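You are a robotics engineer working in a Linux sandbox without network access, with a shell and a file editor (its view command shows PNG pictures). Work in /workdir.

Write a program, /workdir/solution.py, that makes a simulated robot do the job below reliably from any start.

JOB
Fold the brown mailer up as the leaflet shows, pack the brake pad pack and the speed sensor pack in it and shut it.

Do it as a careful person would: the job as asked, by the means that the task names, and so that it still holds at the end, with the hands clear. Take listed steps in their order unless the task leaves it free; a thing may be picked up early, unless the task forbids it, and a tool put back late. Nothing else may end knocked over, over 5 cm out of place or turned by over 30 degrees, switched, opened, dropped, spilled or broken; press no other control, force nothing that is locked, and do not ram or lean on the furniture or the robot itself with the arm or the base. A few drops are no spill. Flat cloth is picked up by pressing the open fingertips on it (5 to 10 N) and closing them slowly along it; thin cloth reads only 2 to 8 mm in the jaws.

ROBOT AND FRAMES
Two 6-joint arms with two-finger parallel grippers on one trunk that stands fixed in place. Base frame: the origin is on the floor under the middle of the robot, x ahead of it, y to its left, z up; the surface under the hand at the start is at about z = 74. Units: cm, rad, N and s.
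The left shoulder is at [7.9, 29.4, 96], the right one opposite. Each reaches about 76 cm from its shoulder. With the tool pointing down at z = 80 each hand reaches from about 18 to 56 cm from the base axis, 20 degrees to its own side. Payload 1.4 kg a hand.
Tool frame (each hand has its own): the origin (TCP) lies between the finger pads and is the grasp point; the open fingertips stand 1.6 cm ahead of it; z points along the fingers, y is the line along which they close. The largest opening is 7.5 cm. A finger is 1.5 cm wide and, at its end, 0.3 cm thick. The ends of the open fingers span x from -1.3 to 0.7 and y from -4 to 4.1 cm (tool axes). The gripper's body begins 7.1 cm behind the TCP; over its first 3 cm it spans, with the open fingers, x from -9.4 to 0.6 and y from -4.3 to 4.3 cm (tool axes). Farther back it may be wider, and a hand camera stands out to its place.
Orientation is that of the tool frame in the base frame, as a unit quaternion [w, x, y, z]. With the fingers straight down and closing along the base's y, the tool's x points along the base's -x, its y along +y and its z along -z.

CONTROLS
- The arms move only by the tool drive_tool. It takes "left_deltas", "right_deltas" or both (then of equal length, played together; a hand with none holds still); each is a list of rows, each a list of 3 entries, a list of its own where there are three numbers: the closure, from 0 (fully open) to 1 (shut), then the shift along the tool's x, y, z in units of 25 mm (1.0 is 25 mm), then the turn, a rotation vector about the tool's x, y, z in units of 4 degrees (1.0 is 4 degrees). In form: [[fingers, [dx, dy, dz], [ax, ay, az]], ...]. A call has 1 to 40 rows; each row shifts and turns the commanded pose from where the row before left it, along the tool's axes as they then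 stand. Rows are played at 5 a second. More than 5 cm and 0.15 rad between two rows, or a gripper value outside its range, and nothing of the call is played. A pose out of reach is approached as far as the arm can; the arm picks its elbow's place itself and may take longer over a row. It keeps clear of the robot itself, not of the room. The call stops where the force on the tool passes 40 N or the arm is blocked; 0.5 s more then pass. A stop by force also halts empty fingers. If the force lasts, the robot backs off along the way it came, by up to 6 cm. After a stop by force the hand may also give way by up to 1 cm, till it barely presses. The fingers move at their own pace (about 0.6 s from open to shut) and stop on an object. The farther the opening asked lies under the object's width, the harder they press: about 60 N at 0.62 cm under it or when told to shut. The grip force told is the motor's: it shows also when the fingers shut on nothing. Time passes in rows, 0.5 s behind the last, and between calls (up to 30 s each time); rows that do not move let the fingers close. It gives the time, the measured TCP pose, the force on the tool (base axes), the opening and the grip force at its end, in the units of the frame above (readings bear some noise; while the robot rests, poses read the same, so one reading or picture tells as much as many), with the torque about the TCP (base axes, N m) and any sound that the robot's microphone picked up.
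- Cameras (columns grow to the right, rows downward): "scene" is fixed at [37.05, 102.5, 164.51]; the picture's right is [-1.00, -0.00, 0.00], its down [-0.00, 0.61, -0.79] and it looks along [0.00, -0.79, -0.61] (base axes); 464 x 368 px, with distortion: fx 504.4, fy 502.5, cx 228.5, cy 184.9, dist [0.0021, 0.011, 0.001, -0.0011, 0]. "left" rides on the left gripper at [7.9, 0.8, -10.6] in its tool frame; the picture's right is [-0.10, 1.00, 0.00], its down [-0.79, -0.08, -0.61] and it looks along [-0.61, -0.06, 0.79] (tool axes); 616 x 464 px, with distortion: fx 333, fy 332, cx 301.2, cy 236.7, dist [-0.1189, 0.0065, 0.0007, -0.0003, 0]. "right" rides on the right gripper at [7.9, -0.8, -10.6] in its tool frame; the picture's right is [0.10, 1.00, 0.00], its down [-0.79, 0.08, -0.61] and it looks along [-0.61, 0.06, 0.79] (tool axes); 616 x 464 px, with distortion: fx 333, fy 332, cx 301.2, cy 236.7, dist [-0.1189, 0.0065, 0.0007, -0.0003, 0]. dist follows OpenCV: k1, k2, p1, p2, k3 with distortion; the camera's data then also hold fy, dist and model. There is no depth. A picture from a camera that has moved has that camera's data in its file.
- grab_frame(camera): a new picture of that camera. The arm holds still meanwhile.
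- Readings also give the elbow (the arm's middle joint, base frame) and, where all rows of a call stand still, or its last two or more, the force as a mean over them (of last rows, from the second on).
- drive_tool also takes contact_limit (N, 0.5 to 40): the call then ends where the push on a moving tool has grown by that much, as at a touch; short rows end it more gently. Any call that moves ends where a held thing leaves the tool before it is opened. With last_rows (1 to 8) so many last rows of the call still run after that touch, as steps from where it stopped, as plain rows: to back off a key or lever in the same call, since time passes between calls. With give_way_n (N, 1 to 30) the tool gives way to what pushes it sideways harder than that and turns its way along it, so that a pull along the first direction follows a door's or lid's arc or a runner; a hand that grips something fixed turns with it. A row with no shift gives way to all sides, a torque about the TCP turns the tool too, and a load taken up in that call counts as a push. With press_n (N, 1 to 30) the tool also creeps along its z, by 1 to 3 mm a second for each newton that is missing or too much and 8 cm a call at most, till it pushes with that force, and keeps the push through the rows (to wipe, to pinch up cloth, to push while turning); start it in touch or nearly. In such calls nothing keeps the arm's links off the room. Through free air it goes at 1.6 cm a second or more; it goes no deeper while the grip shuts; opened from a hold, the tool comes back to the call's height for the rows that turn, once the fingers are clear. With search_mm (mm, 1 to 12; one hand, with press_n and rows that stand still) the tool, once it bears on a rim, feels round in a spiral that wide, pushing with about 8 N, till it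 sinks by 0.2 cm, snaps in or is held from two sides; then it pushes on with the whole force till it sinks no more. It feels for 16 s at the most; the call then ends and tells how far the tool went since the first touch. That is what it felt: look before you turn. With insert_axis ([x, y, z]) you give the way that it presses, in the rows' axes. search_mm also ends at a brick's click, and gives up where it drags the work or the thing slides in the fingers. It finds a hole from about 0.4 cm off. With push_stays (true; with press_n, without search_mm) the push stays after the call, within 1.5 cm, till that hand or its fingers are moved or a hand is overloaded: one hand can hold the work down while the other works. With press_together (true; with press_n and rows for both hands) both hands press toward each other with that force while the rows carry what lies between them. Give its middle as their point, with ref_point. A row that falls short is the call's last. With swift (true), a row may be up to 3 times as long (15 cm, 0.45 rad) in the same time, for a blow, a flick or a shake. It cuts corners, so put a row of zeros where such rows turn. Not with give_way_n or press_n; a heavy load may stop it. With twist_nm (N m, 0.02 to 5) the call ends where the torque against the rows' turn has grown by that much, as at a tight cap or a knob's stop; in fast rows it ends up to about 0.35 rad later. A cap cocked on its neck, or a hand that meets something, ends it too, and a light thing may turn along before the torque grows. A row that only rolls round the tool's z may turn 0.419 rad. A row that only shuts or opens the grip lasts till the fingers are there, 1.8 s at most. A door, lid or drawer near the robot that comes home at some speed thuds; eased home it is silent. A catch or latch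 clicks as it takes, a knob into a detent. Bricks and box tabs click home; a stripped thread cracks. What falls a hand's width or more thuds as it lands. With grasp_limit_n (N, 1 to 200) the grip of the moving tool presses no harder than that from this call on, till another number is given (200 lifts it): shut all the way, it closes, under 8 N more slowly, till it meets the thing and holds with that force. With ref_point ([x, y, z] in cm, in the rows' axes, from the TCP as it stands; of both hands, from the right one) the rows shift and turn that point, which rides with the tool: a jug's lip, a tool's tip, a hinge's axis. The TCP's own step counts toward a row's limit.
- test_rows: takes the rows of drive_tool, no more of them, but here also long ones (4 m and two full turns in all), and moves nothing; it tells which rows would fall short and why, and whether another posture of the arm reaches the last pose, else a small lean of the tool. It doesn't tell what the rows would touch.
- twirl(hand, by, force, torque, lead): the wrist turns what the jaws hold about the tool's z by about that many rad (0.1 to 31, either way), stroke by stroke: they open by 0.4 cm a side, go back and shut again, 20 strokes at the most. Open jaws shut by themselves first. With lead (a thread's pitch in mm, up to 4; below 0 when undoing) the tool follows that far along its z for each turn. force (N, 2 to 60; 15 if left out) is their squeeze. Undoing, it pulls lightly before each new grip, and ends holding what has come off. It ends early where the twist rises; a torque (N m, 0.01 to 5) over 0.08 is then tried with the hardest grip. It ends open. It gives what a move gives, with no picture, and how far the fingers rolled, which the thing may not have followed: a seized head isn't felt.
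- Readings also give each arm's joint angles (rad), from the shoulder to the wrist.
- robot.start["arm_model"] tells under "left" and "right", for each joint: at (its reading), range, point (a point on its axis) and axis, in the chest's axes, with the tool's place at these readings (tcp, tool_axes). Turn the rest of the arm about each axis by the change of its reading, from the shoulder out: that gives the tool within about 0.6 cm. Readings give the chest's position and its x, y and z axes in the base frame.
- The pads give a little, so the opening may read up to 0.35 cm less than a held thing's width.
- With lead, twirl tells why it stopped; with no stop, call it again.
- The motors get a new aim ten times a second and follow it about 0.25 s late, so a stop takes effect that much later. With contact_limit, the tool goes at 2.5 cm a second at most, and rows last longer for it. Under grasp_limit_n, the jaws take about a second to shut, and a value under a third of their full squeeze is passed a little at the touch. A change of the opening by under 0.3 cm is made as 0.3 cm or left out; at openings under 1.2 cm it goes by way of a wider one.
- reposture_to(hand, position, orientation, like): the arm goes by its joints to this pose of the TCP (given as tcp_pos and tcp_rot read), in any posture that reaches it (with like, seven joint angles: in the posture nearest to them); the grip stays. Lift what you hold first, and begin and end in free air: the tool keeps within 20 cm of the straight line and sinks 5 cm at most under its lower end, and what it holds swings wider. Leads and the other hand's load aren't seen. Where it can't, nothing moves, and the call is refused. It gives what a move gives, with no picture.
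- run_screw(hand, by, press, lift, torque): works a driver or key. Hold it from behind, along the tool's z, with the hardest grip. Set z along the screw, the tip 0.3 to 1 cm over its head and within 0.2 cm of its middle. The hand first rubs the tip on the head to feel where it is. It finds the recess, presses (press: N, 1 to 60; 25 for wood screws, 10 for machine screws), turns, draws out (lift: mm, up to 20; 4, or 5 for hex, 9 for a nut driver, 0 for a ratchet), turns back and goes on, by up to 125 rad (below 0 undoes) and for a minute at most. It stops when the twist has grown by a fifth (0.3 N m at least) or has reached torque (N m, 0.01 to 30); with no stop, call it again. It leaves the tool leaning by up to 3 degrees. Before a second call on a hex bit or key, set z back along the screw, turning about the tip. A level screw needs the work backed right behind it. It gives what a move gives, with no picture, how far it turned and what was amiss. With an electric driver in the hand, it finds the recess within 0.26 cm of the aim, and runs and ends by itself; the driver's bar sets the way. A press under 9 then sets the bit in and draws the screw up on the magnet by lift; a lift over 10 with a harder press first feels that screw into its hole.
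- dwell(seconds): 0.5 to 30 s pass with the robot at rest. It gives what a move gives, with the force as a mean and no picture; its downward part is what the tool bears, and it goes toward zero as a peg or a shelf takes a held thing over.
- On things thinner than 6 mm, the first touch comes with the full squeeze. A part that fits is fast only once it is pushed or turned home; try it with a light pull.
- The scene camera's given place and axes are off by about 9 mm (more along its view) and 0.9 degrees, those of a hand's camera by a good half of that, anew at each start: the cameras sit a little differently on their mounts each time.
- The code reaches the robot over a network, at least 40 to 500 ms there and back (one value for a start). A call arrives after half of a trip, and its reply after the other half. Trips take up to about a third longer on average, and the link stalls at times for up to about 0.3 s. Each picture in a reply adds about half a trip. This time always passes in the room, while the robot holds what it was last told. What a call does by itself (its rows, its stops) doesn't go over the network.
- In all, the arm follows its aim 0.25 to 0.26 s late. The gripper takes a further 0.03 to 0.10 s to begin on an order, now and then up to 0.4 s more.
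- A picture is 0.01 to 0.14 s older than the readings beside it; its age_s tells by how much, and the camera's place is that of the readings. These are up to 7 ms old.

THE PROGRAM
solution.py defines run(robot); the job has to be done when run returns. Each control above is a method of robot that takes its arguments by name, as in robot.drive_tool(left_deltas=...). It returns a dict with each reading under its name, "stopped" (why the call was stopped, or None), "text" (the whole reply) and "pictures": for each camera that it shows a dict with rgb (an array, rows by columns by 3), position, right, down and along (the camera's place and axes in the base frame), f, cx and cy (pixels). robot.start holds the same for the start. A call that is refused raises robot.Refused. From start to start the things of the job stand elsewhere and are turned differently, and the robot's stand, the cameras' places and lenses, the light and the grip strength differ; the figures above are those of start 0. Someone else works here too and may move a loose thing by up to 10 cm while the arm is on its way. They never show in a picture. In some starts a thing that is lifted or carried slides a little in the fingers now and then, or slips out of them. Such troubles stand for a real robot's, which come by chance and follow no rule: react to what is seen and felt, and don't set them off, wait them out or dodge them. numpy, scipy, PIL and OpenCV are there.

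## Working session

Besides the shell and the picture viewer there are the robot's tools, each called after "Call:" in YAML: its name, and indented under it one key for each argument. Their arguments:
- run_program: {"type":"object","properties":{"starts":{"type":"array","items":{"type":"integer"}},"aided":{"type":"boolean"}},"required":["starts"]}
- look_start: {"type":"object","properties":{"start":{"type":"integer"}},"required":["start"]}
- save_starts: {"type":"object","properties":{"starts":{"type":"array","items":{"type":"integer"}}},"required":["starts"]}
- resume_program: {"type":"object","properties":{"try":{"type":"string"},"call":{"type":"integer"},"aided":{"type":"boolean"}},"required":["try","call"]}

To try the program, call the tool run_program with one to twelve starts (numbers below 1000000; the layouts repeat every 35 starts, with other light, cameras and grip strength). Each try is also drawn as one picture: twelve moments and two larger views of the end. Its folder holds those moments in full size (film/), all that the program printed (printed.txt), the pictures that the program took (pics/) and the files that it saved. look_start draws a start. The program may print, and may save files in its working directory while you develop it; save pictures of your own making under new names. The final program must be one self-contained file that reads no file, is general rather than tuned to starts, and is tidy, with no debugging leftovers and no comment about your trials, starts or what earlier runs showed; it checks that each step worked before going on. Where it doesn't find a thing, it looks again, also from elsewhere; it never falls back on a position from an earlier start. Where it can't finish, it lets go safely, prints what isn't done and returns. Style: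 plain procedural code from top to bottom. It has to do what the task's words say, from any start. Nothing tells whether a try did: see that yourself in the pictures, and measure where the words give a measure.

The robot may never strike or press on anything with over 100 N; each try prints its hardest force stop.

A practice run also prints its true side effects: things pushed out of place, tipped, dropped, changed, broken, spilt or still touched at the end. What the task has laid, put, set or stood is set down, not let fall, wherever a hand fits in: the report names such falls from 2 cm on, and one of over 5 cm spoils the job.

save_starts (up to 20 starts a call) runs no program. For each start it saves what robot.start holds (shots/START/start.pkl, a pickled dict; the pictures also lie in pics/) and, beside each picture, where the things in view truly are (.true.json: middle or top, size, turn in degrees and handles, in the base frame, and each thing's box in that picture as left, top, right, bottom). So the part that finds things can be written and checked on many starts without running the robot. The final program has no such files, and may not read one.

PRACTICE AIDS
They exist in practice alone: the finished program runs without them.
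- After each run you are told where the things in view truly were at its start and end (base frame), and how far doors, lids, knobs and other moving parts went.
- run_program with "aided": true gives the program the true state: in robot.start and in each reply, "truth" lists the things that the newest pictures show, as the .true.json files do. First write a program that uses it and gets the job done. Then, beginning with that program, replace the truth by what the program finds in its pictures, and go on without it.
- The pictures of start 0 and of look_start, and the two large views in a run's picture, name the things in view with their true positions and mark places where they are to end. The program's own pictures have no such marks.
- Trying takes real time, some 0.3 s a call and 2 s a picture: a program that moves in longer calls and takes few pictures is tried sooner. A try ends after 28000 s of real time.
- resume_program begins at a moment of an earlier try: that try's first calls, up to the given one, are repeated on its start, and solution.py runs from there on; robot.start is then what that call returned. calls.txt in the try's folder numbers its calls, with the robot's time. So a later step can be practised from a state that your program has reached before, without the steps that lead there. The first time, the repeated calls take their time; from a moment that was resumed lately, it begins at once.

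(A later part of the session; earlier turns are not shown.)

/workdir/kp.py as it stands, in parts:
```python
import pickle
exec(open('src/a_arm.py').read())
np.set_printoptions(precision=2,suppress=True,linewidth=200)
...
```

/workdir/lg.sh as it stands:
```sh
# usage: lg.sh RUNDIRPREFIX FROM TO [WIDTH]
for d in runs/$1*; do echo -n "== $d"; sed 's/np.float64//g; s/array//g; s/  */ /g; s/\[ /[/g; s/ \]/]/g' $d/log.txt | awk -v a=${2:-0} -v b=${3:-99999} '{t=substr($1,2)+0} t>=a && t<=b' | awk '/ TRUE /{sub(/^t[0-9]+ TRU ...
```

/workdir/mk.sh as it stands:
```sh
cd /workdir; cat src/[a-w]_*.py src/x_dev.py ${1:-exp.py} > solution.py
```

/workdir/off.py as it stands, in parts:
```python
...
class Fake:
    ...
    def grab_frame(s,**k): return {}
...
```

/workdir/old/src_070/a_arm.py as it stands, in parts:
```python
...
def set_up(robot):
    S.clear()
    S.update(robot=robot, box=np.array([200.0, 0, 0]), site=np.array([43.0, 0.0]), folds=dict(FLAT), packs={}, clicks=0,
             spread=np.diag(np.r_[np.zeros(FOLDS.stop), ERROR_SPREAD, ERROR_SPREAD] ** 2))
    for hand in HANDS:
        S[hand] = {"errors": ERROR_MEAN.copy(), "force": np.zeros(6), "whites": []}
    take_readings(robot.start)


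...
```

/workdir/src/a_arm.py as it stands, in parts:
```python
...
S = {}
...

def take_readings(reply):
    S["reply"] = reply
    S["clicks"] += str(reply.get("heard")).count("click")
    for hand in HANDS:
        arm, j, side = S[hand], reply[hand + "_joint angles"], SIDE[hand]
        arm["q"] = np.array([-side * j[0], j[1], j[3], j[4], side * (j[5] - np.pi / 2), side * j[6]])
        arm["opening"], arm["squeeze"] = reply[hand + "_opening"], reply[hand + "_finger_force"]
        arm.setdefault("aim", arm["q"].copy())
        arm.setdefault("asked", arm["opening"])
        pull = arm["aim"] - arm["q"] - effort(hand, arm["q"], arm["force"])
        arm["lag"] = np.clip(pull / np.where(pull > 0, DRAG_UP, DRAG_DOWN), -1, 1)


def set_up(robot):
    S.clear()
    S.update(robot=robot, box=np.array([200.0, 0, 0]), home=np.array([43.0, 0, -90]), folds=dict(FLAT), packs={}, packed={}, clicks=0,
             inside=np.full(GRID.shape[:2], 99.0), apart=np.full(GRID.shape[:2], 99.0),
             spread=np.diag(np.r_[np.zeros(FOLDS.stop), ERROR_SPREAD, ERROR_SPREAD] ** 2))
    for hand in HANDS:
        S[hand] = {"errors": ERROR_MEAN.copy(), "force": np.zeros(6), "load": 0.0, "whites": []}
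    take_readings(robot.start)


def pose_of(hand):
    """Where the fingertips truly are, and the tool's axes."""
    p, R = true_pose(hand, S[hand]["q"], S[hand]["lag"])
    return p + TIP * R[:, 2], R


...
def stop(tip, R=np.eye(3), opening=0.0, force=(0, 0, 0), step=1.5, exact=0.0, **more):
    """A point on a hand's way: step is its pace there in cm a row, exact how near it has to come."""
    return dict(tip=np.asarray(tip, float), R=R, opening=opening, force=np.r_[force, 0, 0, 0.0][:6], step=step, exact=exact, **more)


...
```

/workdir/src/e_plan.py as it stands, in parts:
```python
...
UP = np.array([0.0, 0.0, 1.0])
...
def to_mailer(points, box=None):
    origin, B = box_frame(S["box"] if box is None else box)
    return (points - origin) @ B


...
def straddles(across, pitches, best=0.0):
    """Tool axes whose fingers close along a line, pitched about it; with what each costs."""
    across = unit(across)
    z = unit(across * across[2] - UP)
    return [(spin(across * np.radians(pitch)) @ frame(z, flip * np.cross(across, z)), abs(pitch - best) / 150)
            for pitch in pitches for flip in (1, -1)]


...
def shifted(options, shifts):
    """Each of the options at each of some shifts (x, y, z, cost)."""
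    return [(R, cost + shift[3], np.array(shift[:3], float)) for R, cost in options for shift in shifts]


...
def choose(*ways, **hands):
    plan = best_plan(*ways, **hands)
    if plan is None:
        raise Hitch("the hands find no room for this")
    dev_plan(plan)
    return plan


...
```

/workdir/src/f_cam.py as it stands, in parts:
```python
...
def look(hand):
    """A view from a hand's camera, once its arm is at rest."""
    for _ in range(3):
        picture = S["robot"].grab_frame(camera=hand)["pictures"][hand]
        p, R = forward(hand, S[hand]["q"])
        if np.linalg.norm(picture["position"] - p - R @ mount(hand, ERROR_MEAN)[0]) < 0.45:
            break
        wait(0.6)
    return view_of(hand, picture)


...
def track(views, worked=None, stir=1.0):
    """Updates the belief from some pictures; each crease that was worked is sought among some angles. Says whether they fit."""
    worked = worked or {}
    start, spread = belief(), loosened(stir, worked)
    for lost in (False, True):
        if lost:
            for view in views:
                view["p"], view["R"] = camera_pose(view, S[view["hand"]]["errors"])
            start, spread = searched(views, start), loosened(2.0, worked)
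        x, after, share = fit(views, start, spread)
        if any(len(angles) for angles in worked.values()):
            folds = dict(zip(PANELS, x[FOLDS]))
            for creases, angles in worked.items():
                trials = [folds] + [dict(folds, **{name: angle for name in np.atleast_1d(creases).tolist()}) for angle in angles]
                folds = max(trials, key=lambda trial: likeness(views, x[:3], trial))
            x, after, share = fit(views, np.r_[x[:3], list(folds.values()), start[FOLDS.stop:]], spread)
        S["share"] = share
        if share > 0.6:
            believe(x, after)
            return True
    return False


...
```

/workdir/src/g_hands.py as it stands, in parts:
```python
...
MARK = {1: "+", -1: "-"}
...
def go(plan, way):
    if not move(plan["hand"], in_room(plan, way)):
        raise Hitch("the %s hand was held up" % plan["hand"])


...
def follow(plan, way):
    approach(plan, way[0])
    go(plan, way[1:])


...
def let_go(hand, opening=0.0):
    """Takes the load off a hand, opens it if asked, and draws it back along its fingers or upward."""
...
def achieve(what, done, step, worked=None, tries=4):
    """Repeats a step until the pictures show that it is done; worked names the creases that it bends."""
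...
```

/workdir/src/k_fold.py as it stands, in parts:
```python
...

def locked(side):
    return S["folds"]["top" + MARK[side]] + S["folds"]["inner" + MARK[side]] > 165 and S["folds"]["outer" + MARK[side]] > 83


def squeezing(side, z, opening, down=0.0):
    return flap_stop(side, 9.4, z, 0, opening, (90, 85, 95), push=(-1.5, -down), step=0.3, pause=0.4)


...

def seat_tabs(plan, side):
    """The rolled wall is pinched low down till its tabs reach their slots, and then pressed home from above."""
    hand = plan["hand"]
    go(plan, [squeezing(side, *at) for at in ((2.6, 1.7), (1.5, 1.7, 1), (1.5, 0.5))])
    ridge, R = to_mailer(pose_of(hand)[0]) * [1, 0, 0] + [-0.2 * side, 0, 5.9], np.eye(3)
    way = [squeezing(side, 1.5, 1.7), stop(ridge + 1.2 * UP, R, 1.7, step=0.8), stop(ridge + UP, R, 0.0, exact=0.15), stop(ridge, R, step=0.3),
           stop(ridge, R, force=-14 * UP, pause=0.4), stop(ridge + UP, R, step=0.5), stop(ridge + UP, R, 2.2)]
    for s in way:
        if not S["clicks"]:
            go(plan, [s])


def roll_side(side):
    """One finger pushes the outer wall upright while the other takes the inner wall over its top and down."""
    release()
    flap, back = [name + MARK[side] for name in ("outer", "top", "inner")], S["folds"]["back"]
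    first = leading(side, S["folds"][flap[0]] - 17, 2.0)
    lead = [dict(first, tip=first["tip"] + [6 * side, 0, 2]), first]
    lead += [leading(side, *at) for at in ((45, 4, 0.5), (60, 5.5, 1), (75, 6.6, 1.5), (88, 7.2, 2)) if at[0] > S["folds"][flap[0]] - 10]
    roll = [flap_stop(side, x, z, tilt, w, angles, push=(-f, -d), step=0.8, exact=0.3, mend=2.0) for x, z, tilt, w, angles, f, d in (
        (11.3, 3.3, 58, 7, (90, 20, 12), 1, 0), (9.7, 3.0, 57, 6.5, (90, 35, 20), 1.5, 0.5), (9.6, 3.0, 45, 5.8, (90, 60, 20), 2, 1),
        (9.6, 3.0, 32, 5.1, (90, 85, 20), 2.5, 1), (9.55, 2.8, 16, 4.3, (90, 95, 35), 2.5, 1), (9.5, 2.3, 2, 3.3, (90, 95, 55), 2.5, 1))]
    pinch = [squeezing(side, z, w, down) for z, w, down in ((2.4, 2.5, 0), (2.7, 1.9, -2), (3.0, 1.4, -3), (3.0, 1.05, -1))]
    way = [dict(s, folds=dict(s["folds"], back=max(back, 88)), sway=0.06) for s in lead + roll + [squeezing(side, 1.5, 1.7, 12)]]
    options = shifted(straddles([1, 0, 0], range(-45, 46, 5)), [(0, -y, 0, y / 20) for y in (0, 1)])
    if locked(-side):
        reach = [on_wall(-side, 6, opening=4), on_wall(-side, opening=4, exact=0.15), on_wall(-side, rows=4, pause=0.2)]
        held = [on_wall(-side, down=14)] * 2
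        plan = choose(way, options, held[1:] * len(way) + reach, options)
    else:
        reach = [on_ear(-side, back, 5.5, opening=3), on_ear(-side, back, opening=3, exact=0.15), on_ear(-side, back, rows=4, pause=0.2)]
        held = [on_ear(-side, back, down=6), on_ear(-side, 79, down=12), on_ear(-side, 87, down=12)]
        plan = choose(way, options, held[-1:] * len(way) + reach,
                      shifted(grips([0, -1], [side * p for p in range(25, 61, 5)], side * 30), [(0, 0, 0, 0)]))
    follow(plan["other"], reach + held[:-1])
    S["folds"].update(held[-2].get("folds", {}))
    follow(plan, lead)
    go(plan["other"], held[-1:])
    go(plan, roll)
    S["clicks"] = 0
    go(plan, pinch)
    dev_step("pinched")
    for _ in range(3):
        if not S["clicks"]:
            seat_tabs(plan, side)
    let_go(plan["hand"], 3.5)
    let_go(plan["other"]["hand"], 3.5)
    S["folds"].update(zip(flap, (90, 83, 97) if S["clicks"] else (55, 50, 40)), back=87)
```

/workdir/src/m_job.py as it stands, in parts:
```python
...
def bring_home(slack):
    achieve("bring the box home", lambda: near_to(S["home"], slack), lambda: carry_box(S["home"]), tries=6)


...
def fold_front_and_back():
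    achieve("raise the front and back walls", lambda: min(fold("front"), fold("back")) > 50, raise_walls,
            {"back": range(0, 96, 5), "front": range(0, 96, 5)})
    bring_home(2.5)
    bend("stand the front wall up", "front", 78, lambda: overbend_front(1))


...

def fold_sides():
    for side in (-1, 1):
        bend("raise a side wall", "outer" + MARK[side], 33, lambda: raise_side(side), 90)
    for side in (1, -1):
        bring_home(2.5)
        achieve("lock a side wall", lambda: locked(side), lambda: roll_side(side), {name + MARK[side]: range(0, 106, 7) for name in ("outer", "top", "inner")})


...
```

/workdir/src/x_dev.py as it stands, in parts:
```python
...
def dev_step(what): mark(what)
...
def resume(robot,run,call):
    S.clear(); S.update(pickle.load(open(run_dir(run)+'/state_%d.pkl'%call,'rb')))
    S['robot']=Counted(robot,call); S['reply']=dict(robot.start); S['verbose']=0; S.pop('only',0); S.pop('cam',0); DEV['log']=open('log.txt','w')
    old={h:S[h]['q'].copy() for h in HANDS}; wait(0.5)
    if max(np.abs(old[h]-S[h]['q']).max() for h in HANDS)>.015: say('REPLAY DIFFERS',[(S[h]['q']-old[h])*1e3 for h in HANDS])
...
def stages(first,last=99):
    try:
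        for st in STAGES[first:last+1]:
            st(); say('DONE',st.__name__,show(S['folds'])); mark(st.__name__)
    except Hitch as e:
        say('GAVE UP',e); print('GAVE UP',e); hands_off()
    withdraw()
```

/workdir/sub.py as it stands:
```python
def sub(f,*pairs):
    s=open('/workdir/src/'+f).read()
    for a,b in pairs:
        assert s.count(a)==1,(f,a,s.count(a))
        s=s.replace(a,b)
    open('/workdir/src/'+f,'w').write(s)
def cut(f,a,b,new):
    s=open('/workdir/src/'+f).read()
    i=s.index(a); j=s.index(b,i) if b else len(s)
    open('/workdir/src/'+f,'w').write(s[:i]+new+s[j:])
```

View /workdir/runs/079_start0/film.png

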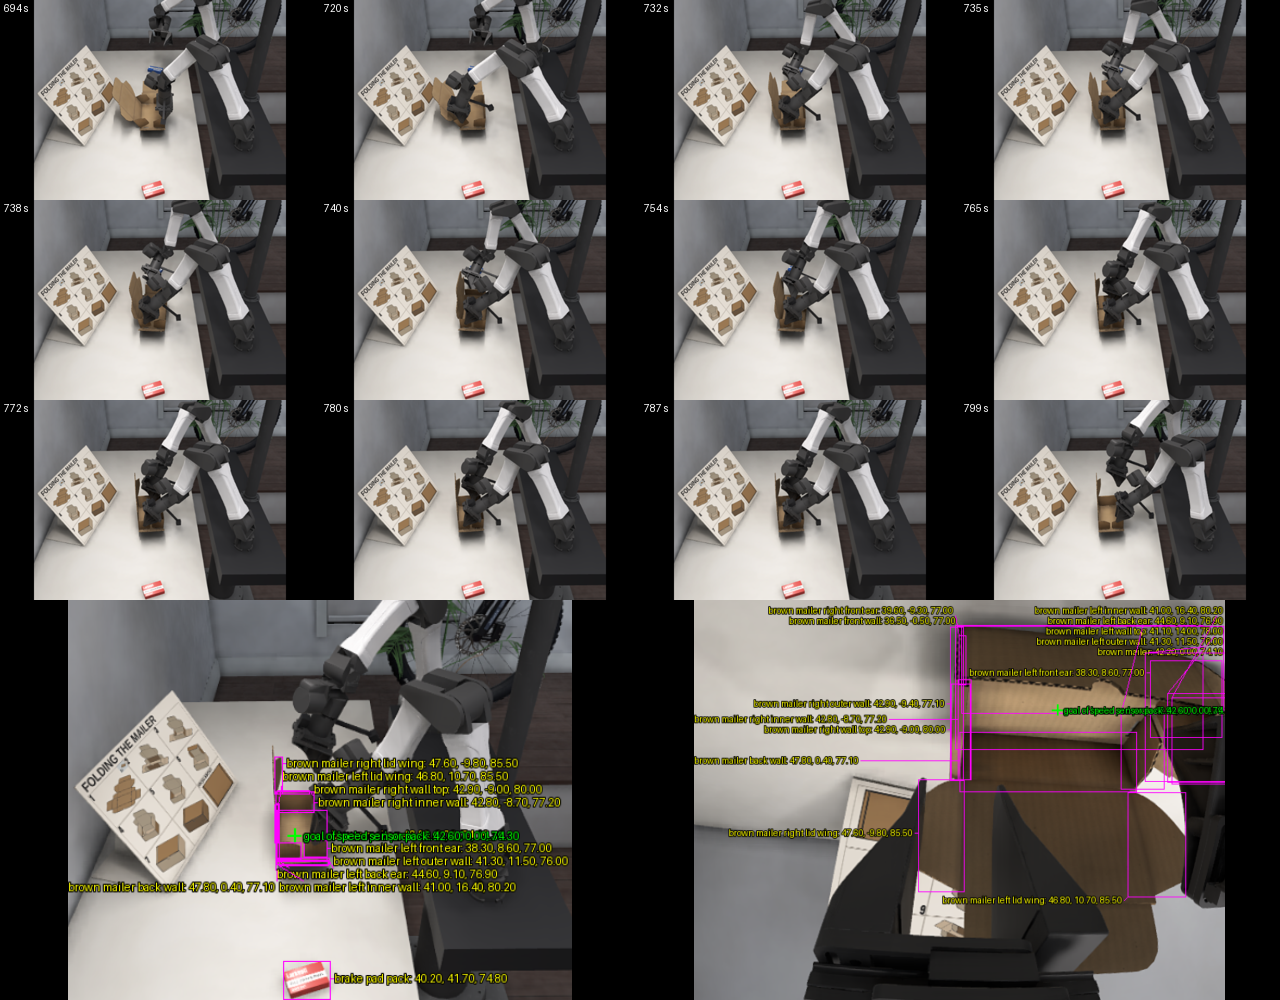

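```bash
cd /workdir; cat src/i_packs.py src/l_lid.py src/j_place.py
```

```text
# ---------------------------------------------------------------- the packs

def at_pack(x, y, yaw, height, **more):
    """The stop of a hand over a pack that lies, in the mailer's frame, with its length along a heading."""
    return stop([x, y, 0.45 + height], turn("z", yaw - 90), sway=0.03, **more)


def pose_in_mailer(pack):
    return np.r_[to_mailer(pack["at"])[:2], pack["yaw"] - S["box"][2]]


def find_pack(name):
    """Makes sure that a pack's place is known, by looking from here or else from elsewhere."""
    if name in S["packs"] or note_pack(name, [look(hand) for hand in HANDS]) or note_pack(name, views_round(2)):
        return
    if not any(note_pack(name, look_round(headings)) for headings in SWEEPS):
        raise Hitch("the %s is not to be seen" % name)


def taking_way(name, pose, height):
    width, more = S["packs"][name]["size"][1], dict(grip=(name,), touch=("base",))
    gape = min(width + 2.6, JAW)
    return [at_pack(*pose, 7, opening=gape), at_pack(*pose, 2.6, opening=gape, exact=0.25, **more),
            at_pack(*pose, 0.1, opening=gape, step=0.4, pause=0.2, near=1.1, **more), at_pack(*pose, 0.1, opening=width - 0.55, rows=4, pause=0.2, **more),
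            at_pack(*pose, height, opening=width - 0.55, **more)]


def putting_way(name, pose, floor, height):
    width, more = PACKS[name][1] if name not in S["packs"] else S["packs"][name]["size"][1], dict(grip=(name,), touch=("base",))
    way = [at_pack(*pose, z, opening=width - 0.55, exact=0.25, **more) for z in (height, floor + 1.1)]
    way[1]["near"] = 1.2
    way.append(at_pack(*pose, floor, opening=width - 0.55, step=0.4, **more))
    return way + [at_pack(*pose, z, opening=width + 0.9, **more) for z in (floor, floor + 1, max(height, 8))]


def plan_carry(name, goals, height):
    """How a hand takes a pack to the first of some goals (x, y, heading, floor) that it can: (plan, turn, goal), or None."""
    start, options = pose_in_mailer(S["packs"][name]), straddles([1, 0, 0], range(-45, 46, 5))
    takes = [(half, taking_way(name, start + [0, 0, half], height)) for half in (0, 180)]
    takes = [(half, way) for half, way in takes if any(rate(hand, way, options, 1) for hand in HANDS)]
    for goal in goals if takes else []:
        plans = [(best_plan(way + putting_way(name, goal[:3], goal[3], height), options), half, goal) for half, way in takes]
        plans = [plan for plan in plans if plan[0] and plan[0]["score"] > 0.15]
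        if plans:
            return max(plans, key=lambda plan: plan[0]["score"] - plan[0]["cost"])


def carry_pack(name, plan, half, goal, height):
    """Takes a pack, as it is seen from above it, and sets it down, as it is seen in the hand."""
    hand, expected = plan["hand"], pose_in_mailer(S["packs"][name]) + [0, 0, half]
    dev_plan(plan)
    travel(hand, in_room(plan, taking_way(name, expected, height))[0])
    if not note_pack(name, [look(hand)]):
        raise Hitch("the pack is not where it was")
    change = pose_in_mailer(S["packs"][name]) - expected
    change[2] = wrap(2 * change[2]) / 2
    if np.abs(change * [1, 1, 0.2]).max() > 3:
        raise Hitch("the pack has moved")
    take, put = taking_way(name, expected + change, height), putting_way(name, goal[:3], goal[3], height)
    del S["packs"][name]
    go(plan, take[1:-1])
    if abs(S[hand]["opening"] - take[-1]["opening"] - 0.4) > 0.7 or S[hand]["squeeze"] < 8:
        raise Hitch("the fingers did not close on the pack")
    S[hand]["load"] = 3.5
    go(plan, take[-1:])
    if height > 5:
        travel(hand, in_room(plan, put)[0])
        view = look(hand)
        track([view, look(OTHER[hand])])
        tip = pose_of(hand)[0]
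        sight = sight_pack(name, developed(view), tip[2] - 0.55, 0.5)
        slid = to_mailer(sight["at"]) - to_mailer(tip) + [0, 0, 0.55] if sight["miss"] < 0.5 else np.zeros(3)
        dev_note("slid", slid, sight)
        put = [dict(s, tip=s["tip"] - np.clip(slid, [0, -3, -1], [0, 3, 0])) for s in put]
    go(plan, put[:1])
    if S[hand]["squeeze"] < 8:
        raise Hitch("the pack has slipped out")
    go(plan, put[1:3])
    S[hand]["load"] = 0.0
    go(plan, [dict(put[3], rows=3)] + put[4:])
    note_pack(name, [look(hand)])


def pull_pack(name):
    """A fingertip on a pack that no hand can take draws it nearer and turns it."""
    pack = S["packs"][name]
    hand = "left" if pack["at"][1] > 0 else "right"
    toward = np.array([36, 22 * SIDE[hand], TABLE]) - pack["at"]
    toward, top = (toward * min(1, 11 / np.linalg.norm(toward))) @ box_frame(S["box"])[1], to_mailer(pack["at"]) + [0, 0, pack["size"][2]]
    end = turn("z", pose_in_mailer(pack)[2])[:, 0]
    top, more = top + 1.5 * end * np.sign(end @ toward), dict(grip=(name,))
    way = [stop(top + 6 * UP), stop(top + UP, exact=0.3, **more), stop(top, step=0.3, **more), stop(top, force=-5 * UP, **more),
           stop(top + toward, force=3 * unit(toward) - 5 * UP, step=0.8, **more), stop(top + toward, **more), stop(top + toward + 6 * UP)]
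    plan = choose(way, pokes([1, 0], range(0, 360, 30), (0, 20, 35, 50), 0))
    del S["packs"][name]
    go(plan, way[1:] if travel(plan["hand"], in_room(plan, way)[0]) is None else [])


def in_the_way(places):
    """Whether packs at some places would be in the way of the mailer or the hands."""
    return np.min([np.linalg.norm(places[..., :2] - middle, axis=-1) for middle in S["needed"]], 0) < 31


def park(name):
    """Sets a pack aside, where it is out of the way and easy to take again."""
    find_pack(name)
    places, goals = GRID[::3, ::3].reshape(-1, 3), []
    reach = places[:, :2] - np.c_[6 + 0 * places[:, 0], 30 * np.sign(places[:, 1])]
    cost = np.linalg.norm(places - S["packs"][name]["at"], axis=1) / 4 + np.abs(np.linalg.norm(reach, axis=1) - 36)
    fine = (S["inside"][cell(places)] > 7) & (S["apart"][cell(places)] > 7) & ~in_the_way(places + 0) & (cost < 45) & (places[:, 0] > 8)
    for other, pack in S["packs"].items():
        fine &= (other == name) | (np.linalg.norm(places - pack["at"], axis=1) > 13)
    for shift in ((2.5, 0, 0), (-2.5, 0, 0), (0, 2.5, 0), (0, -2.5, 0)):
        fine &= ~in_the_way(places + shift)
    for k in [k for k in np.argsort(cost) if fine[k]][:60:2]:
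        goals.append(np.r_[to_mailer(places[k])[:2], np.degrees(np.arctan2(reach[k, 1], reach[k, 0])) - S["box"][2], 0.0])
    carry = plan_carry(name, goals, 2.8)
    if carry:
        carry_pack(name, *carry, 2.8)
    else:
        pull_pack(name)
    find_pack(name)


def in_box(name):
    return name in S["packs"] and (np.abs(to_mailer(S["packs"][name]["at"])) < [7, 3.2, 2.6]).all()


def put_in(name, side):
    """Lays a pack in one half of the box."""
    find_pack(name)
    if not in_box(name):
        carry = plan_carry(name, [np.array([3.0 * side, 0.3, 90, 0.3])], 9.5)
        if not carry:
            return park(name)
        carry_pack(name, *carry, 9.5)
        find_pack(name)


# ---------------------------------------------------------------- the lid

PALM = 8.7
PINCHED = 118


def while_steadied(side, way, options):
    """One hand takes the front wall on one side, slides the box home and holds it down, while the other goes a way."""
    home, holder, reach = S["home"], "right" if side > 0 else "left", gripping_front(1)
    held = over_front(S["folds"]["front"], 1, force=-12 * UP, box=home)
    choices = shifted(grips([0, 1], range(-60, 61, 10), 25 * side), [(side * x, 0, 0, 0) for x in (2, 4, 6)])
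    plan = choose([dict(s, box=home) for s in way], options, [held] * len(way) + reach, choices, hands=[OTHER[holder]])
    follow(plan["other"], reach)
    S["box"] = home.copy()
    go(plan["other"], [dict(held, force=held["force"] / 6, exact=0.3), held])
    follow(plan, way)
    let_go(holder, 3.5)


def at_wing(side, angle, opening, lid=0.0, push=0.0, out=0.0, **more):
    """The stop of a hand that has one fingertip on a wing's outer face and the other behind the lid."""
    name = "wing" + MARK[side]
    x, _, z = on_panel(name, [11.6 * side, 0, 0], dict(FLAT, **{name: angle}))
    folds = {name: np.clip(angle, S["folds"][name] * (angle < 90), 172), "lid": S["folds"]["lid"] + lid}
    force = push * np.array([-side * np.sin(np.radians(angle)), -np.cos(np.radians(angle)), 0])
    return riding("lid", [x + side * out, 17.0, z - opening / 2], folds, opening=opening, force=force, grip=(name, "lid"), sway=0.03, **more)


def fold_wing(side):
    """A wing is swept round, pinched flat on the lid and let go again."""
    name = "wing" + MARK[side]
    now = S["folds"][name]
    behind = [dict(at_wing(side, now - 30, 3.0, out=out, exact=0.3 * (out == 0)), grip=()) for out in (6, 0)]
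    sweep = [at_wing(side, *at, step=1) for at in ((20, 3, 9, 1.3), (50, 4, 11, 2.3), (80, 5.2, 5, 3), (105, 5.2, 0, 3), (130, 4.2, 0, 2.5)) if at[0] > now]
    sweep[-1]["exact"] = 0.3
    pinch = [at_wing(side, 148, 2.2, step=0.6), at_wing(side, 172, 0.7, step=0.6), dict(at_wing(side, 172, 0.7), opening=0.0, pause=0.6)]
    leave = [at_wing(side, a, w, step=1) for a, w in ((140, 3.6), (110, 5.2), (85, 5.2))] + [at_wing(side, 85, 5.2, out=5)]
    leave = [dict(s, folds={name: max(s["folds"][name], 96)}) for s in leave]
    options = shifted(grips([-side, 0], [side * p for p in range(10, 71, 10)], 35 * side), [(0, 0, 0, 0)])
    while_steadied(-side, behind + sweep + pinch + leave, options)
    S["folds"][name] = 95


def crease_tuck():
    """The tuck is gripped and bent forward as far as the wrist goes."""
    def at(tuck, out=0.0, **more):
        return riding("tuck", [0, 23.9 + out, MID], {"tuck": tuck}, force=[0, (tuck - now) / 50, 0], grip=("tuck", "lid"), sway=0.03, **more)

    now = S["folds"]["tuck"]
    way = [at(now, 6, opening=4), at(now, opening=4, exact=0.2), at(now, rows=4, pause=0.2)] + [at(a) for a in np.linspace(now, 78, 5)[1:]]
    way += [dict(s, force=np.zeros(6)) for s in (at(42), at(42, opening=4, pause=0.2), at(42, 6, opening=4))]
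    while_steadied(1 if S["home"][1] > 0 else -1, way, shifted(grips([0, -1], range(-60, 61, 10)), [(x, 0, 0, abs(x) / 30) for x in (-4, 0, 4)]))
    S["folds"]["tuck"] = 38


def palm_tuck():
    """The open hand comes down over the lid, and its palm presses the tuck's edge down."""
    def at(tuck, lean, force=0.0, up=0.0, **more):
        folds, R = {"tuck": tuck, "lid": 0.0}, turn("x", lean)
        edge = on_panel("tuck", [0, 27.5, 0], dict(S["folds"], **folds))
        return stop(edge + R @ [0, 1.7, up - PALM], R, JAW, -force * R[:, 2], 0.8, folds=folds, clasp=("tuck", "lid"), sway=0.03, **more)

    now = S["folds"]["tuck"]
    way = [at(now, 32, up=PALM + 1), at(now, 20, up=4.5), at(now, 12, up=1, exact=0.3)]
    way += [at(*a) for a in ((60, 14, 2), (80, 24, 3.8), (100, 29, 4.2)) if a[0] > now]
    way += [at(119, 29, 8, pause=1), at(95, 27, 2), at(68, 20, up=0.5), at(68, 32, up=PALM + 1)]
    follow(choose(way, shifted(straddles([0, 1, 0], [0]), [(x, 0, 0, abs(x) / 30) for x in range(-8, 9, 2)])), way)
    S["folds"]["tuck"] = 63


def over_lid(lid, tuck, a, c, push=(0, 0), lean=0.0, gape=7.0, **more):
    """The stop of an open hand with one fingertip on the lid and one on the tuck, at distances from the crease between them.

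    Where one of the distances is None, that finger stands off by the gape, and the hand leans as told.
    """
    folds, apart = dict(S["folds"], lid=lid, tuck=tuck), turn("x", lean) @ [0, gape, 0]
    far = on_panel("lid", [0, 22.43 - a, 0], folds) if a else on_panel("tuck", [0, 22.43 + c, 0], folds) + apart
    near = on_panel("tuck", [0, 22.43 + c, 0], folds) if c else far - apart
    span = far - near
    return stop((far + near) / 2, turn("x", np.degrees(np.arctan2(span[2], span[1]))), np.linalg.norm(span), [0, push[0], -push[1]],
                folds={"lid": lid, "tuck": max(tuck, 0)}, grip=("lid", "tuck"), sway=0.0, **dict(dict(step=0.8), **more))


def swing_lid():
    """The lid and the tuck are pinched to a V and swung down until the tuck is in the box."""
    lid, tuck = S["folds"]["lid"], S["folds"]["tuck"]
    above = dict(over_lid(lid, tuck - 15, None, 3.6, exact=0.3), folds={})
    way = [dict(above, tip=above["tip"] + 3 * UP, exact=0), above]
    way += [over_lid(lid + 3, b, None, 3.6, (0, f), gape=w) for b, f, w in ((88, 1.5, 6.5), (110, 4, 5.2))]
    way += [over_lid(lid + 3, PINCHED, 2.4, 3.7, (0, 3), exact=0.3)]
    way += [over_lid(a, PINCHED, 2.7, 3.7, (0, 2.5), exact=0.3) for a in (20, 33, 46, 56, 64, 70) if a > lid + 8]
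    way += [over_lid(74, 105, 2.7, 2.7, (0, 4), step=0.2), over_lid(78, 100, 2.7, None, (0, 5), 24, 5, step=0.25)]
    way += [over_lid(78, 100, 2.7, None, (0, 5), 15, 6.5), over_lid(72, 100, 2.7, None, lean=15, gape=6.5)]
    way.append(dict(way[-1], tip=way[-1]["tip"] + 7 * UP, step=1.5))
    follow(choose(way, shifted(straddles([0, 1, 0], range(-50, 51, 10)), [(x, 0, 0, abs(x) / 20) for x in (-2, 0, 2)])), way)
    S["folds"].update(lid=68, tuck=95)


def press_lid():
    """A closed hand presses the lid home."""
    def at(lid, force=0.0, up=0.0, **more):
        folds = {"lid": lid, "tuck": 100}
        return stop(on_panel("lid", [0, 20.6, -0.3], dict(S["folds"], **folds)) + up * UP, force=-force * UP, folds=folds,
                    touch=("lid", "tuck"), sway=0.0, **more)

    now = min(S["folds"]["lid"], 80)
    way = [at(now, up=4), at(now, up=0.7, exact=0.3), at(82, 3, step=0.5), at(89, 6, step=0.3), at(91, 14, pause=1.0), at(88, step=0.3),
           at(now, up=4, step=0.6)]
    follow(choose(way, pokes([0, 1], (-60, -30, 0, 30, 60), (0, 15, 30), 10)), way)
    S["folds"].update(lid=90, tuck=90)


# ---------------------------------------------------------------- where the mailer is folded

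def corners_of(box, folds):
    R, t = placed(box, folds)
    return np.concatenate([np.c_[panel["corners"], 0 * panel["limits"]] @ R[k].T + t[k] for k, panel in enumerate(PANELS.values())])


def cleared(box):
    """A pose of the mailer, shifted as far as it takes to keep it off other things."""
    for _ in range(12):
        corners = corners_of(box, S["folds"])
        gaps = gap_to_things(corners)
        if gaps.min() > 1.5:
            break
        box = box + np.r_[unit(box[:2] - corners[gaps.argmin(), :2]), 0]
    return box


def change_to(goal):
    return np.r_[goal[:2] - S["box"][:2], wrap(goal[2] - S["box"][2])]


def near_to(goal, slack):
    return np.linalg.norm(change_to(goal) * [1, 1, 0.35]) < slack


def passage(change, count, pivot=(0, 0, 0)):
    """The mailer's poses on its way through a change of place and heading, turning about a point of its own."""
    def swing(heading):
        return np.r_[(turn("z", heading) @ pivot)[:2], 0]

    start = S["box"]
    first, last = start + swing(start[2]), start + change + swing(start[2] + change[2])
    poses = [first + (last - first) * t for t in np.linspace(0, 1, count)]
    return [start] + [cleared(pose - swing(pose[2])) for pose in poses[1:]]


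def walls_can_rise(box):
    """Whether the hands have room to raise the first walls of the blank at a pose."""
    kept = S["box"], S["packs"]
    S["box"], S["packs"] = box, {}
    plans = plan_walls()
    S["box"], S["packs"] = kept
    return bool(plans) and min(plan["score"] for plan in plans) > 0.55


MIDDLE = np.array([0, 6.0, 0])


def choose_places():
    """Picks the pose for the blank's first folds and the place for all the rest, and notes the room that these need."""
    places = GRID[(GRID[..., 0] > 37) & (GRID[..., 0] < 52) & (np.abs(GRID[..., 1]) < 25)][:, :2]
    inside, apart = S["inside"][cell(places)], S["apart"][cell(places)]
    cost = np.abs(places[:, 0] - 42) / 2 + np.abs(places[:, 1]) / 6 + np.maximum(12 - inside, 0) + np.maximum(17 - apart, 0) / 2
    S["home"], trials = np.r_[places[cost.argmin()], -90], []
    for (x, y), room in zip(places, inside):
        for side in (1, -1) if x % 2 == y % 2 == 0 else ():
            box = np.array([x, y, 90 + 58 * side + 1.15 * y])
            crowded = max(2.5 - gap_to_things(corners_of(box, FLAT)).min(), 0) + max(15 - room, 0)
            effort = np.abs(change_to(box) * [0.05, 0.05, 0.02]).sum() + np.linalg.norm(box[:2] - S["home"][:2]) / 5
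            trials.append((crowded + effort + max(-side * y, 0) / 3, *box))
    for _, *box in sorted(trials)[:40:2]:
        if walls_can_rise(np.array(box)):
            middles = [pose[:2] + (turn("z", pose[2]) @ MIDDLE)[:2] for pose in passage(change_to(np.array(box)), 9, MIDDLE)]
            S["needed"] = middles[2:] + [S["home"][:2] + [0, y] for y in (-3, 3)]
            return np.array(box)
    raise Hitch("could not find room to fold the mailer")


SPOTS = np.array([(x * side, y, 0) for x, y in ((18, 0), (12, 0), (11, 8), (11, -8), (5, -8), (4, 3), (9, 17), (4, 24), (3, 14)) for side in (1, -1)], float)


def plan_drag(poses):
    """Where two fingertips press on the blank to take it through some poses; or None."""
    places = np.array([origin + SPOTS @ B.T for origin, B in map(box_frame, poses)])
    borne, options = S["inside"][cell(places)].min(0) > 2.5, []
    across = places[..., 1].mean(0) - places[:, borne, 1].mean()
    for hand in HANDS:
        options.append(holds([(*spot, abs(SIDE[hand] * y - 13) / 40) for spot, y in zip(SPOTS[borne], across[borne]) if SIDE[hand] * y > 4]))
    way = [stop([0, 0, 0.3], force=-7 * UP, box=pose, touch=ALL) for pose in poses]
    plan = all(options) and best_plan(way, options[0], way, options[1], hands=["left"])
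    return plan if plan and plan["score"] > 0.2 else None


def drag_blank(goal):
    """Two fingertips press on the blank and slide it toward a pose, as far as they can in one stroke."""
    change = change_to(goal)
    shares = [(shift, min(turning, 75 / max(abs(change[2]), 1))) for shift in (1, 0.6, 0.3, 0) for turning in (1, 0.6, 0.3, 0.15, 0)]
    for shift, turning in sorted(shares, key=lambda s: np.abs(change * [1 - s[0], 1 - s[0], 0.3 - 0.3 * s[1]]).sum())[:-1]:
        poses = passage(change * [shift, shift, turning], 6, MIDDLE)
        plan = plan_drag(poses)
        if plan:
            break
    else:
        raise Hitch("the hands cannot both reach the blank")
    dev_plan(plan)
    plans, aims = (plan, plan["other"]), {}
    for plan in plans:
        approach(plan, stop([0, 0, 5]))
    for plan in plans:
        go(plan, [stop([0, 0, 1.2]), stop([0, 0, 0.3], step=0.3), stop([0, 0, 0.3], force=-7 * UP)])
    rows = int(np.abs(change * [shift, shift, 0.3 * turning]).sum() / 5) + 2
    for plan in plans:
        way = in_room(plan, [stop([0, 0, 0.3], box=pose, rows=rows) for pose in poses])
        for before, after in zip(way[:-1], way[1:]):
            step = after["tip"] - before["tip"]
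            after["force"] = np.r_[4.2 * step / (np.linalg.norm(step) + 0.2) - 7 * UP, 0, 0, 0]
        aims[plan["hand"]] = against_friction(plan["hand"], route_through(plan["hand"], way[1:]))
    play(aims)
    S["box"] = poses[-1]
    for hand in HANDS:
        let_go(hand)
```

```bash
cd /workdir; cat sub.py; cat > /tmp/e.py <<'EOF'
exec(open('sub.py').read())
sub('src/a_arm.py',('''def take_readings(reply):
    S["reply"] = reply
    S["clicks"] += str(reply.get("heard")).count("click")
''','''def listen(reply):
    S["clicks"] += str(reply.get("heard")).count("click")
    return reply


def take_readings(reply):
    S["reply"] = listen(reply)
'''),(' packs={}, packed={}, clicks=0,',' packs={}, clicks=0,'))
sub('src/f_cam.py',('picture = S["robot"].grab_frame(camera=hand)["pictures"][hand]','picture = listen(S["robot"].grab_frame(camera=hand))["pictures"][hand]'),
('''                trials = [folds] + [dict(folds, **{name: angle for name in np.atleast_1d(creases).tolist()}) for angle in angles]
''','''                names = np.atleast_1d(creases).tolist()
                trials = [folds] + [dict(folds, **dict(zip(names, np.broadcast_to(angle, len(names))))) for angle in angles]
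'''))
sub('src/k_fold.py',('''def locked(side):
''','''def rolled(side):
'''),('if locked(-side):','if rolled(-side):'),
('''    dev_step("pinched")
    for _ in range(3):
        if not S["clicks"]:
            seat_tabs(plan, side)
    let_go(plan["hand"], 3.5)
    let_go(plan["other"]["hand"], 3.5)
    S["folds"].update(zip(flap, (90, 83, 97) if S["clicks"] else (55, 50, 40)), back=87)
''','''    seat_tabs(plan, side)
    let_go(plan["other"]["hand"], 3.5)
    S["folds"].update(zip(flap, (90, 83, 97) if S["clicks"] else (55, 50, 40)), back=87)


def seat_side(side):
    """One hand alone seats a rolled wall whose tabs have not clicked."""
    way = [dict(squeezing(side, z, 3.0), force=np.zeros(6), step=1, exact=exact, sway=0.03) for z, exact in ((9, 0), (7, 0.2), (3.5, 0))]
    plan = choose(way + [dict(squeezing(side, 1.5, 1.7, 12), sway=0.03)], shifted(straddles([1, 0, 0], range(-45, 46, 5)), [(0, -1, 0, 0)]))
    follow(plan, way)
    seat_tabs(plan, side)
'''))
cut('src/k_fold.py','def seat_tabs','def roll_side','''def seat_tabs(plan, side):
    """The rolled wall is pinched low down till its tabs reach their slots, and pressed home from above, until they click."""
    for _ in range(3):
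        if S["clicks"]:
            break
        go(plan, [squeezing(side, *at) for at in ((2.6, 1.7), (1.5, 1.7, 1), (1.5, 0.5))])
        ridge = to_mailer(pose_of(plan["hand"])[0]) * [1, 0, 0] + [-0.2 * side, 0, 5.9]
        for way in ([squeezing(side, 1.5, 1.7)], [stop(ridge + 1.2 * UP, opening=1.7, step=0.8)],
                    [stop(ridge + UP, exact=0.15), stop(ridge, step=0.3), stop(ridge, force=-14 * UP, pause=0.4), stop(ridge + UP, step=0.5),
                     stop(ridge + UP, opening=2.2)]):
            if not S["clicks"]:
                go(plan, way)
    let_go(plan["hand"], 3.0)


''')
sub('src/m_job.py',('''        bring_home(2.5)
        achieve("lock a side wall", lambda: locked(side), lambda: roll_side(side), {name + MARK[side]: range(0, 106, 7) for name in ("outer", "top", "inner")})
''','''        lock_side(side)
'''),('''def fold_sides():''','''def lock_side(side):
    def step():
        bring_home(2.5)
        (seat_side if rolled(side) else roll_side)(side)

    flap = tuple(name + MARK[side] for name in ("outer", "top", "inner"))
    shapes = [(90, 82, 98), (90, 70, 108)] + [(a, b, c) for a in (40, 55, 70, 85) for b in (5, 25, 45, 65) for c in (5, 25, 45, 65)]
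    S["clicks"] = 0
    achieve("lock a side wall", lambda: S["clicks"] and rolled(side), step,
            {flap: shapes, **{name: () for name in flap}, "back": range(50, 95, 5), "wing" + MARK[side]: range(0, 80, 8)})


def fold_sides():'''))
EOF
python3 /tmp/e.py
cat > exp.py <<'EOF'
def run(robot):
    resume(robot,74,346)
    stages(3)
EOF
sh mk.sh; python3 -c "import solution"
```

```text
def sub(f,*pairs):
    s=open('/workdir/src/'+f).read()
    for a,b in pairs:
        assert s.count(a)==1,(f,a,s.count(a))
        s=s.replace(a,b)
    open('/workdir/src/'+f,'w').write(s)
def cut(f,a,b,new):
    s=open('/workdir/src/'+f).read()
    i=s.index(a); j=s.index(b,i) if b else len(s)
    open('/workdir/src/'+f,'w').write(s[:i]+new+s[j:])Traceback (most recent call last):
  File "/tmp/e.py", line 2, in <module>
    sub('src/a_arm.py',('''def take_readings(reply):
    ~~~^^^^^^^^^^^^^^^^^^^^^^^^^^^^^^^^^^^^^^^^^^^^^
        S["reply"] = reply
        ^^^^^^^^^^^^^^^^^^
    ...<7 lines>...
        S["reply"] = listen(reply)
        ^^^^^^^^^^^^^^^^^^^^^^^^^^
    '''),(' packs={}, packed={}, clicks=0,',' packs={}, clicks=0,'))
    ^^^^^^^^^^^^^^^^^^^^^^^^^^^^^^^^^^^^^^^^^^^^^^^^^^^^^^^^^^^^^^^^
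  File "<string>", line 2, in sub
FileNotFoundError: [Errno 2] No such file or directory: '/workdir/src/src/a_arm.py'
```

Call:
resume_program:
  try: "074_start0"
  call: 346
  aided: true

```text
start 0: the program ran to its end; ended at 1344 s after 353 calls; force stops 0; side effects: none; picture: runs/080_start0/film.png
truly, at the start (base frame, cm): brown mailer middle [40.3, 8.5, 74.1], turned 168.0 degrees; brake pad pack middle [36.1, 30.3, 74.8], turned 172.0 degrees; brown mailer inside top [40.3, 8.1, 74.3], turned 168.0 degrees; speed sensor pack middle [41.0, -34.0, 74.8], turned -33.0 degrees; brown mailer lid middle [36.9, -8.1, 74.1], turned to -0.0 degrees (shut 90.0, open 0.0); brown mailer right lid wing middle [26.8, -6.1, 74.1], turned to 0.0 degrees (shut 90.0, open 0.0); brown mailer tuck flap middle [35.3, -16.0, 74.1], turned to -0.0 degrees (shut 90.0, open 0.0); brown mailer back wall middle [38.6, 0.1, 74.1], turned to -0.0 degrees (shut 90.0, open 0.0); brown mailer right front ear middle [30.8, 19.0, 74.1], turned to -0.0 degrees (shut 90.0, open 0.0); brown mailer right back ear middle [27.4, 2.5, 74.1], turned to 0.0 degrees (shut 90.0, open 0.0); brown mailer front wall middle [42.1, 16.8, 74.1], turned to 0.0 degrees (shut 90.0, open 0.0); brown mailer left lid wing middle [47.0, -10.3, 74.1], turned to 0.0 degrees (shut 90.0, open 0.0); brown mailer right outer wall middle [28.3, 10.9, 74.1], turned to -0.0 degrees (shut 90.0, open 0.0); brown mailer right wall top middle [25.2, 11.6, 74.1], turned to -0.0 degrees (shut 90.0, open 0.0); brown mailer right inner wall middle [22.1, 12.2, 74.1], turned to 0.0 degrees (shut 90.0, open 0.0); brown mailer left back ear middle [49.9, -2.1, 74.1], turned to 0.0 degrees (shut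 90.0, open 0.0)
truly, at the end (base frame, cm): brown mailer middle [41.6, 3.0, 74.1], turned -96.0 degrees; brake pad pack middle [40.2, 41.7, 74.8], turned -161.0 degrees; brown mailer inside top [42.0, 3.0, 74.3], turned -96.0 degrees; speed sensor pack middle [39.8, -42.1, 74.8], turned -21.0 degrees; brown mailer left inner wall middle [43.4, 19.6, 79.9], turned to 0.7 degrees (shut 90.0, open 0.0); brown mailer left wall top middle [43.1, 17.2, 77.8], turned to 3.1 degrees (shut 90.0, open 0.0); brown mailer right inner wall middle [40.3, -9.5, 80.8], turned to 69.2 degrees (shut 90.0, open 0.0); brown mailer left lid wing middle [51.8, 12.3, 85.0], turned to 0.6 degrees (shut 90.0, open 0.0); brown mailer right lid wing middle [49.6, -8.2, 85.0], turned to -0.3 degrees (shut 90.0, open 0.0); brown mailer right wall top middle [40.1, -10.9, 78.2], turned to 14.2 degrees (shut 90.0, open 0.0); brown mailer left front ear middle [39.1, 12.3, 77.2], turned to 90.9 degrees (shut 90.0, open 0.0); brown mailer left outer wall middle [42.9, 14.6, 75.9], turned to 36.6 degrees (shut 90.0, open 0.0); brown mailer left back ear middle [46.7, 11.4, 77.5], turned to 91.8 degrees (shut 90.0, open 0.0); brown mailer right outer wall middle [40.4, -8.5, 76.0], turned to 40.1 degrees (shut 90.0, open 0.0); brown mailer right front ear middle [37.1, -6.1, 77.2], turned to 77.8 degrees (shut 90.0, open 0.0); brown mailer right back ear middle [44.7, -6.6, 77.5], turned to 84.6 degrees (shut 90.0, open 0.0)
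truly, parts that move: brown mailer lid turns from 90 (shut) to 0 (open) degrees: -0 at the start, -0.9 to -0 on the way, -0.9 at the end; brown mailer right lid wing turns from 90 (shut) to 0 (open) degrees: 0 at the start, -0.5 to 0.3 on the way, -0.3 at the end; brown mailer tuck flap turns from 90 (shut) to 0 (open) degrees: -0 at the start, -0 to 0.2 on the way, 0.1 at the end; brown mailer back wall turns from 90 (shut) to 0 (open) degrees: -0 at the start, -0 to 90.6 on the way, 72.5 at the end; brown mailer right front ear turns from 90 (shut) to 0 (open) degrees: -0 at the start, -0 to 135.8 on the way, 77.8 at the end; brown mailer right back ear turns from 90 (shut) to 0 (open) degrees: 0 at the start, 0 to 117.8 on the way, 84.6 at the end; brown mailer front wall turns from 90 (shut) to 0 (open) degrees: 0 at the start, 0 to 90 on the way, 83.4 at the end; brown mailer left lid wing turns from 90 (shut) to 0 (open) degrees: 0 at the start, 0 to 1 on the way, 0.6 at the end
GAVE UP could not lock a side wall
```

```bash
cd /workdir; sh lg.sh 080 0 9999 200; cat runs/080*/printed.txt | tail
```

```text
== runs/080_start0
t707 plan right 0.83 [0. -1. 0.] tilt25 az90 | [0. 0. 0.] tilt90 az-35
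t713 obs353 lr 0.88 [40.9 -0.6 270.7] err[0.1 0.2 0.] 
t728 obs362 r 0.75 [41.4 -0.7 272.2] err[0.4 0.4 -0.1] top+=1/6 
t750 STOP row 4 (right hand): the held thing left the tool 
t756 STOP row 5 (right hand): the held thing left the tool  M386
t858 obs434 lr 0.92 [41.2 -0.2 269.8] err[0.2 0.1 0.2] inner+=54/63 top+=64/55 fe+=90/73 outer+=29/31 be+=85/81  M434
t858 plan right 0.80 [0. -1. 0.] tilt25 az90 | [0. 0. 0.] tilt90 az-35
t866 obs437 lr 0.87 [41.2 -0.1 269.7] err[0.2 0.2 0.1] be+=84/81 fe+=90/73 
t882 obs446 r 0.83 [41.3 0.1 269.7] err[0.3 0.4 -0.1] top+=62/55 inner+=56/63  M471
t1022 obs517 lr 0.90 [41.7 1.4 269.5] err[0.2 0.1 0.3] inner+=56/73 top+=38/18 outer+=38/41 fe+=87/82  M517
t1022 plan right 0.82 [0. -1. 0.] tilt25 az90 | [0. 0. 0.] tilt90 az-35
t1031 obs520 lr 0.82 [41.8 1.6 269.3] err[0.2 0.3 0.1] fe+=87/82 
t1047 obs529 r 0.81 [41.9 1.6 268.8] err[0.3 0.3 -0.] top+=34/18 inner+=58/73 
t1076 STOP row 4 (right hand): the held thing left the tool  M552
t1173 obs601 lr 0.89 [42. 2.3 266.7] err[0.2 0.1 0.2] inner+=50/67 top+=35/14 outer+=38/41 fe+=79/73  M601
t1173 plan right 0.75 [0. 0. 0.] tilt30 az90 | [0. 0. 0.] tilt90 az-35
t1182 obs604 lr 0.84 [41.9 2.3 266.5] err[0.2 0.2 0.] fe+=79/73 
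t1196 obs613 r 0.79 [41.9 2.3 266.] err[0.3 0.3 0.1] top+=30/14 inner+=51/67 
t1228 STOP row 5 (right hand): the held thing left the tool 
t1233 STOP row 6 (right hand): the held thing left the tool 
t1238 STOP row 5 (right hand): the held thing left the tool  M649
t1344 obs699 lr 0.90 [41.7 3.1 264.] err[0.1 0. 0.1] inner+=50/69 top+=37/14 outer+=37/40  M699
t1344 GAVE UP could not lock a side wall
GAVE UP could not lock a side wall
```

```bash
cd /workdir; sed -i "s#'src/\([a-z]_[a-z]*\.py\)'#'\1'#g" /tmp/e.py; python3 /tmp/e.py && sh mk.sh && python3 -c "import solution"; ls runs/080*/film | head -20; sed -n '364,392p' runs/080*/calls.txt | cut -c1-200
```

```text
00_694s.png
01_733s.png
02_773s.png
03_858s.png
04_903s.png
05_951s.png
06_1002s.png
07_1055s.png
08_1111s.png
09_1236s.png
10_1303s.png
11_1344s.png
364 734.4 s drive_tool
365 735.6 s drive_tool
366 736.4 s drive_tool
367 738.3 s drive_tool
368 739.7 s drive_tool
369 740.5 s drive_tool
370 741.4 s drive_tool
371 742.6 s drive_tool
372 743.5 s drive_tool
373 744.3 s drive_tool
374 745.3 s drive_tool
375 746.2 s drive_tool
376 747.7 s drive_tool
377 749.5 s drive_tool
378 751.2 s drive_tool
379 752.0 s drive_tool
380 752.9 s drive_tool
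381 754.3 s drive_tool
382 756.5 s drive_tool
383 758.1 s drive_tool
384 759.7 s drive_tool
385 761.7 s drive_tool
386 763.1 s drive_tool
387 764.8 s drive_tool
388 767.5 s drive_tool
389 769.4 s drive_tool
390 771.0 s drive_tool
391 773.1 s drive_tool
392 773.9 s drive_tool
```

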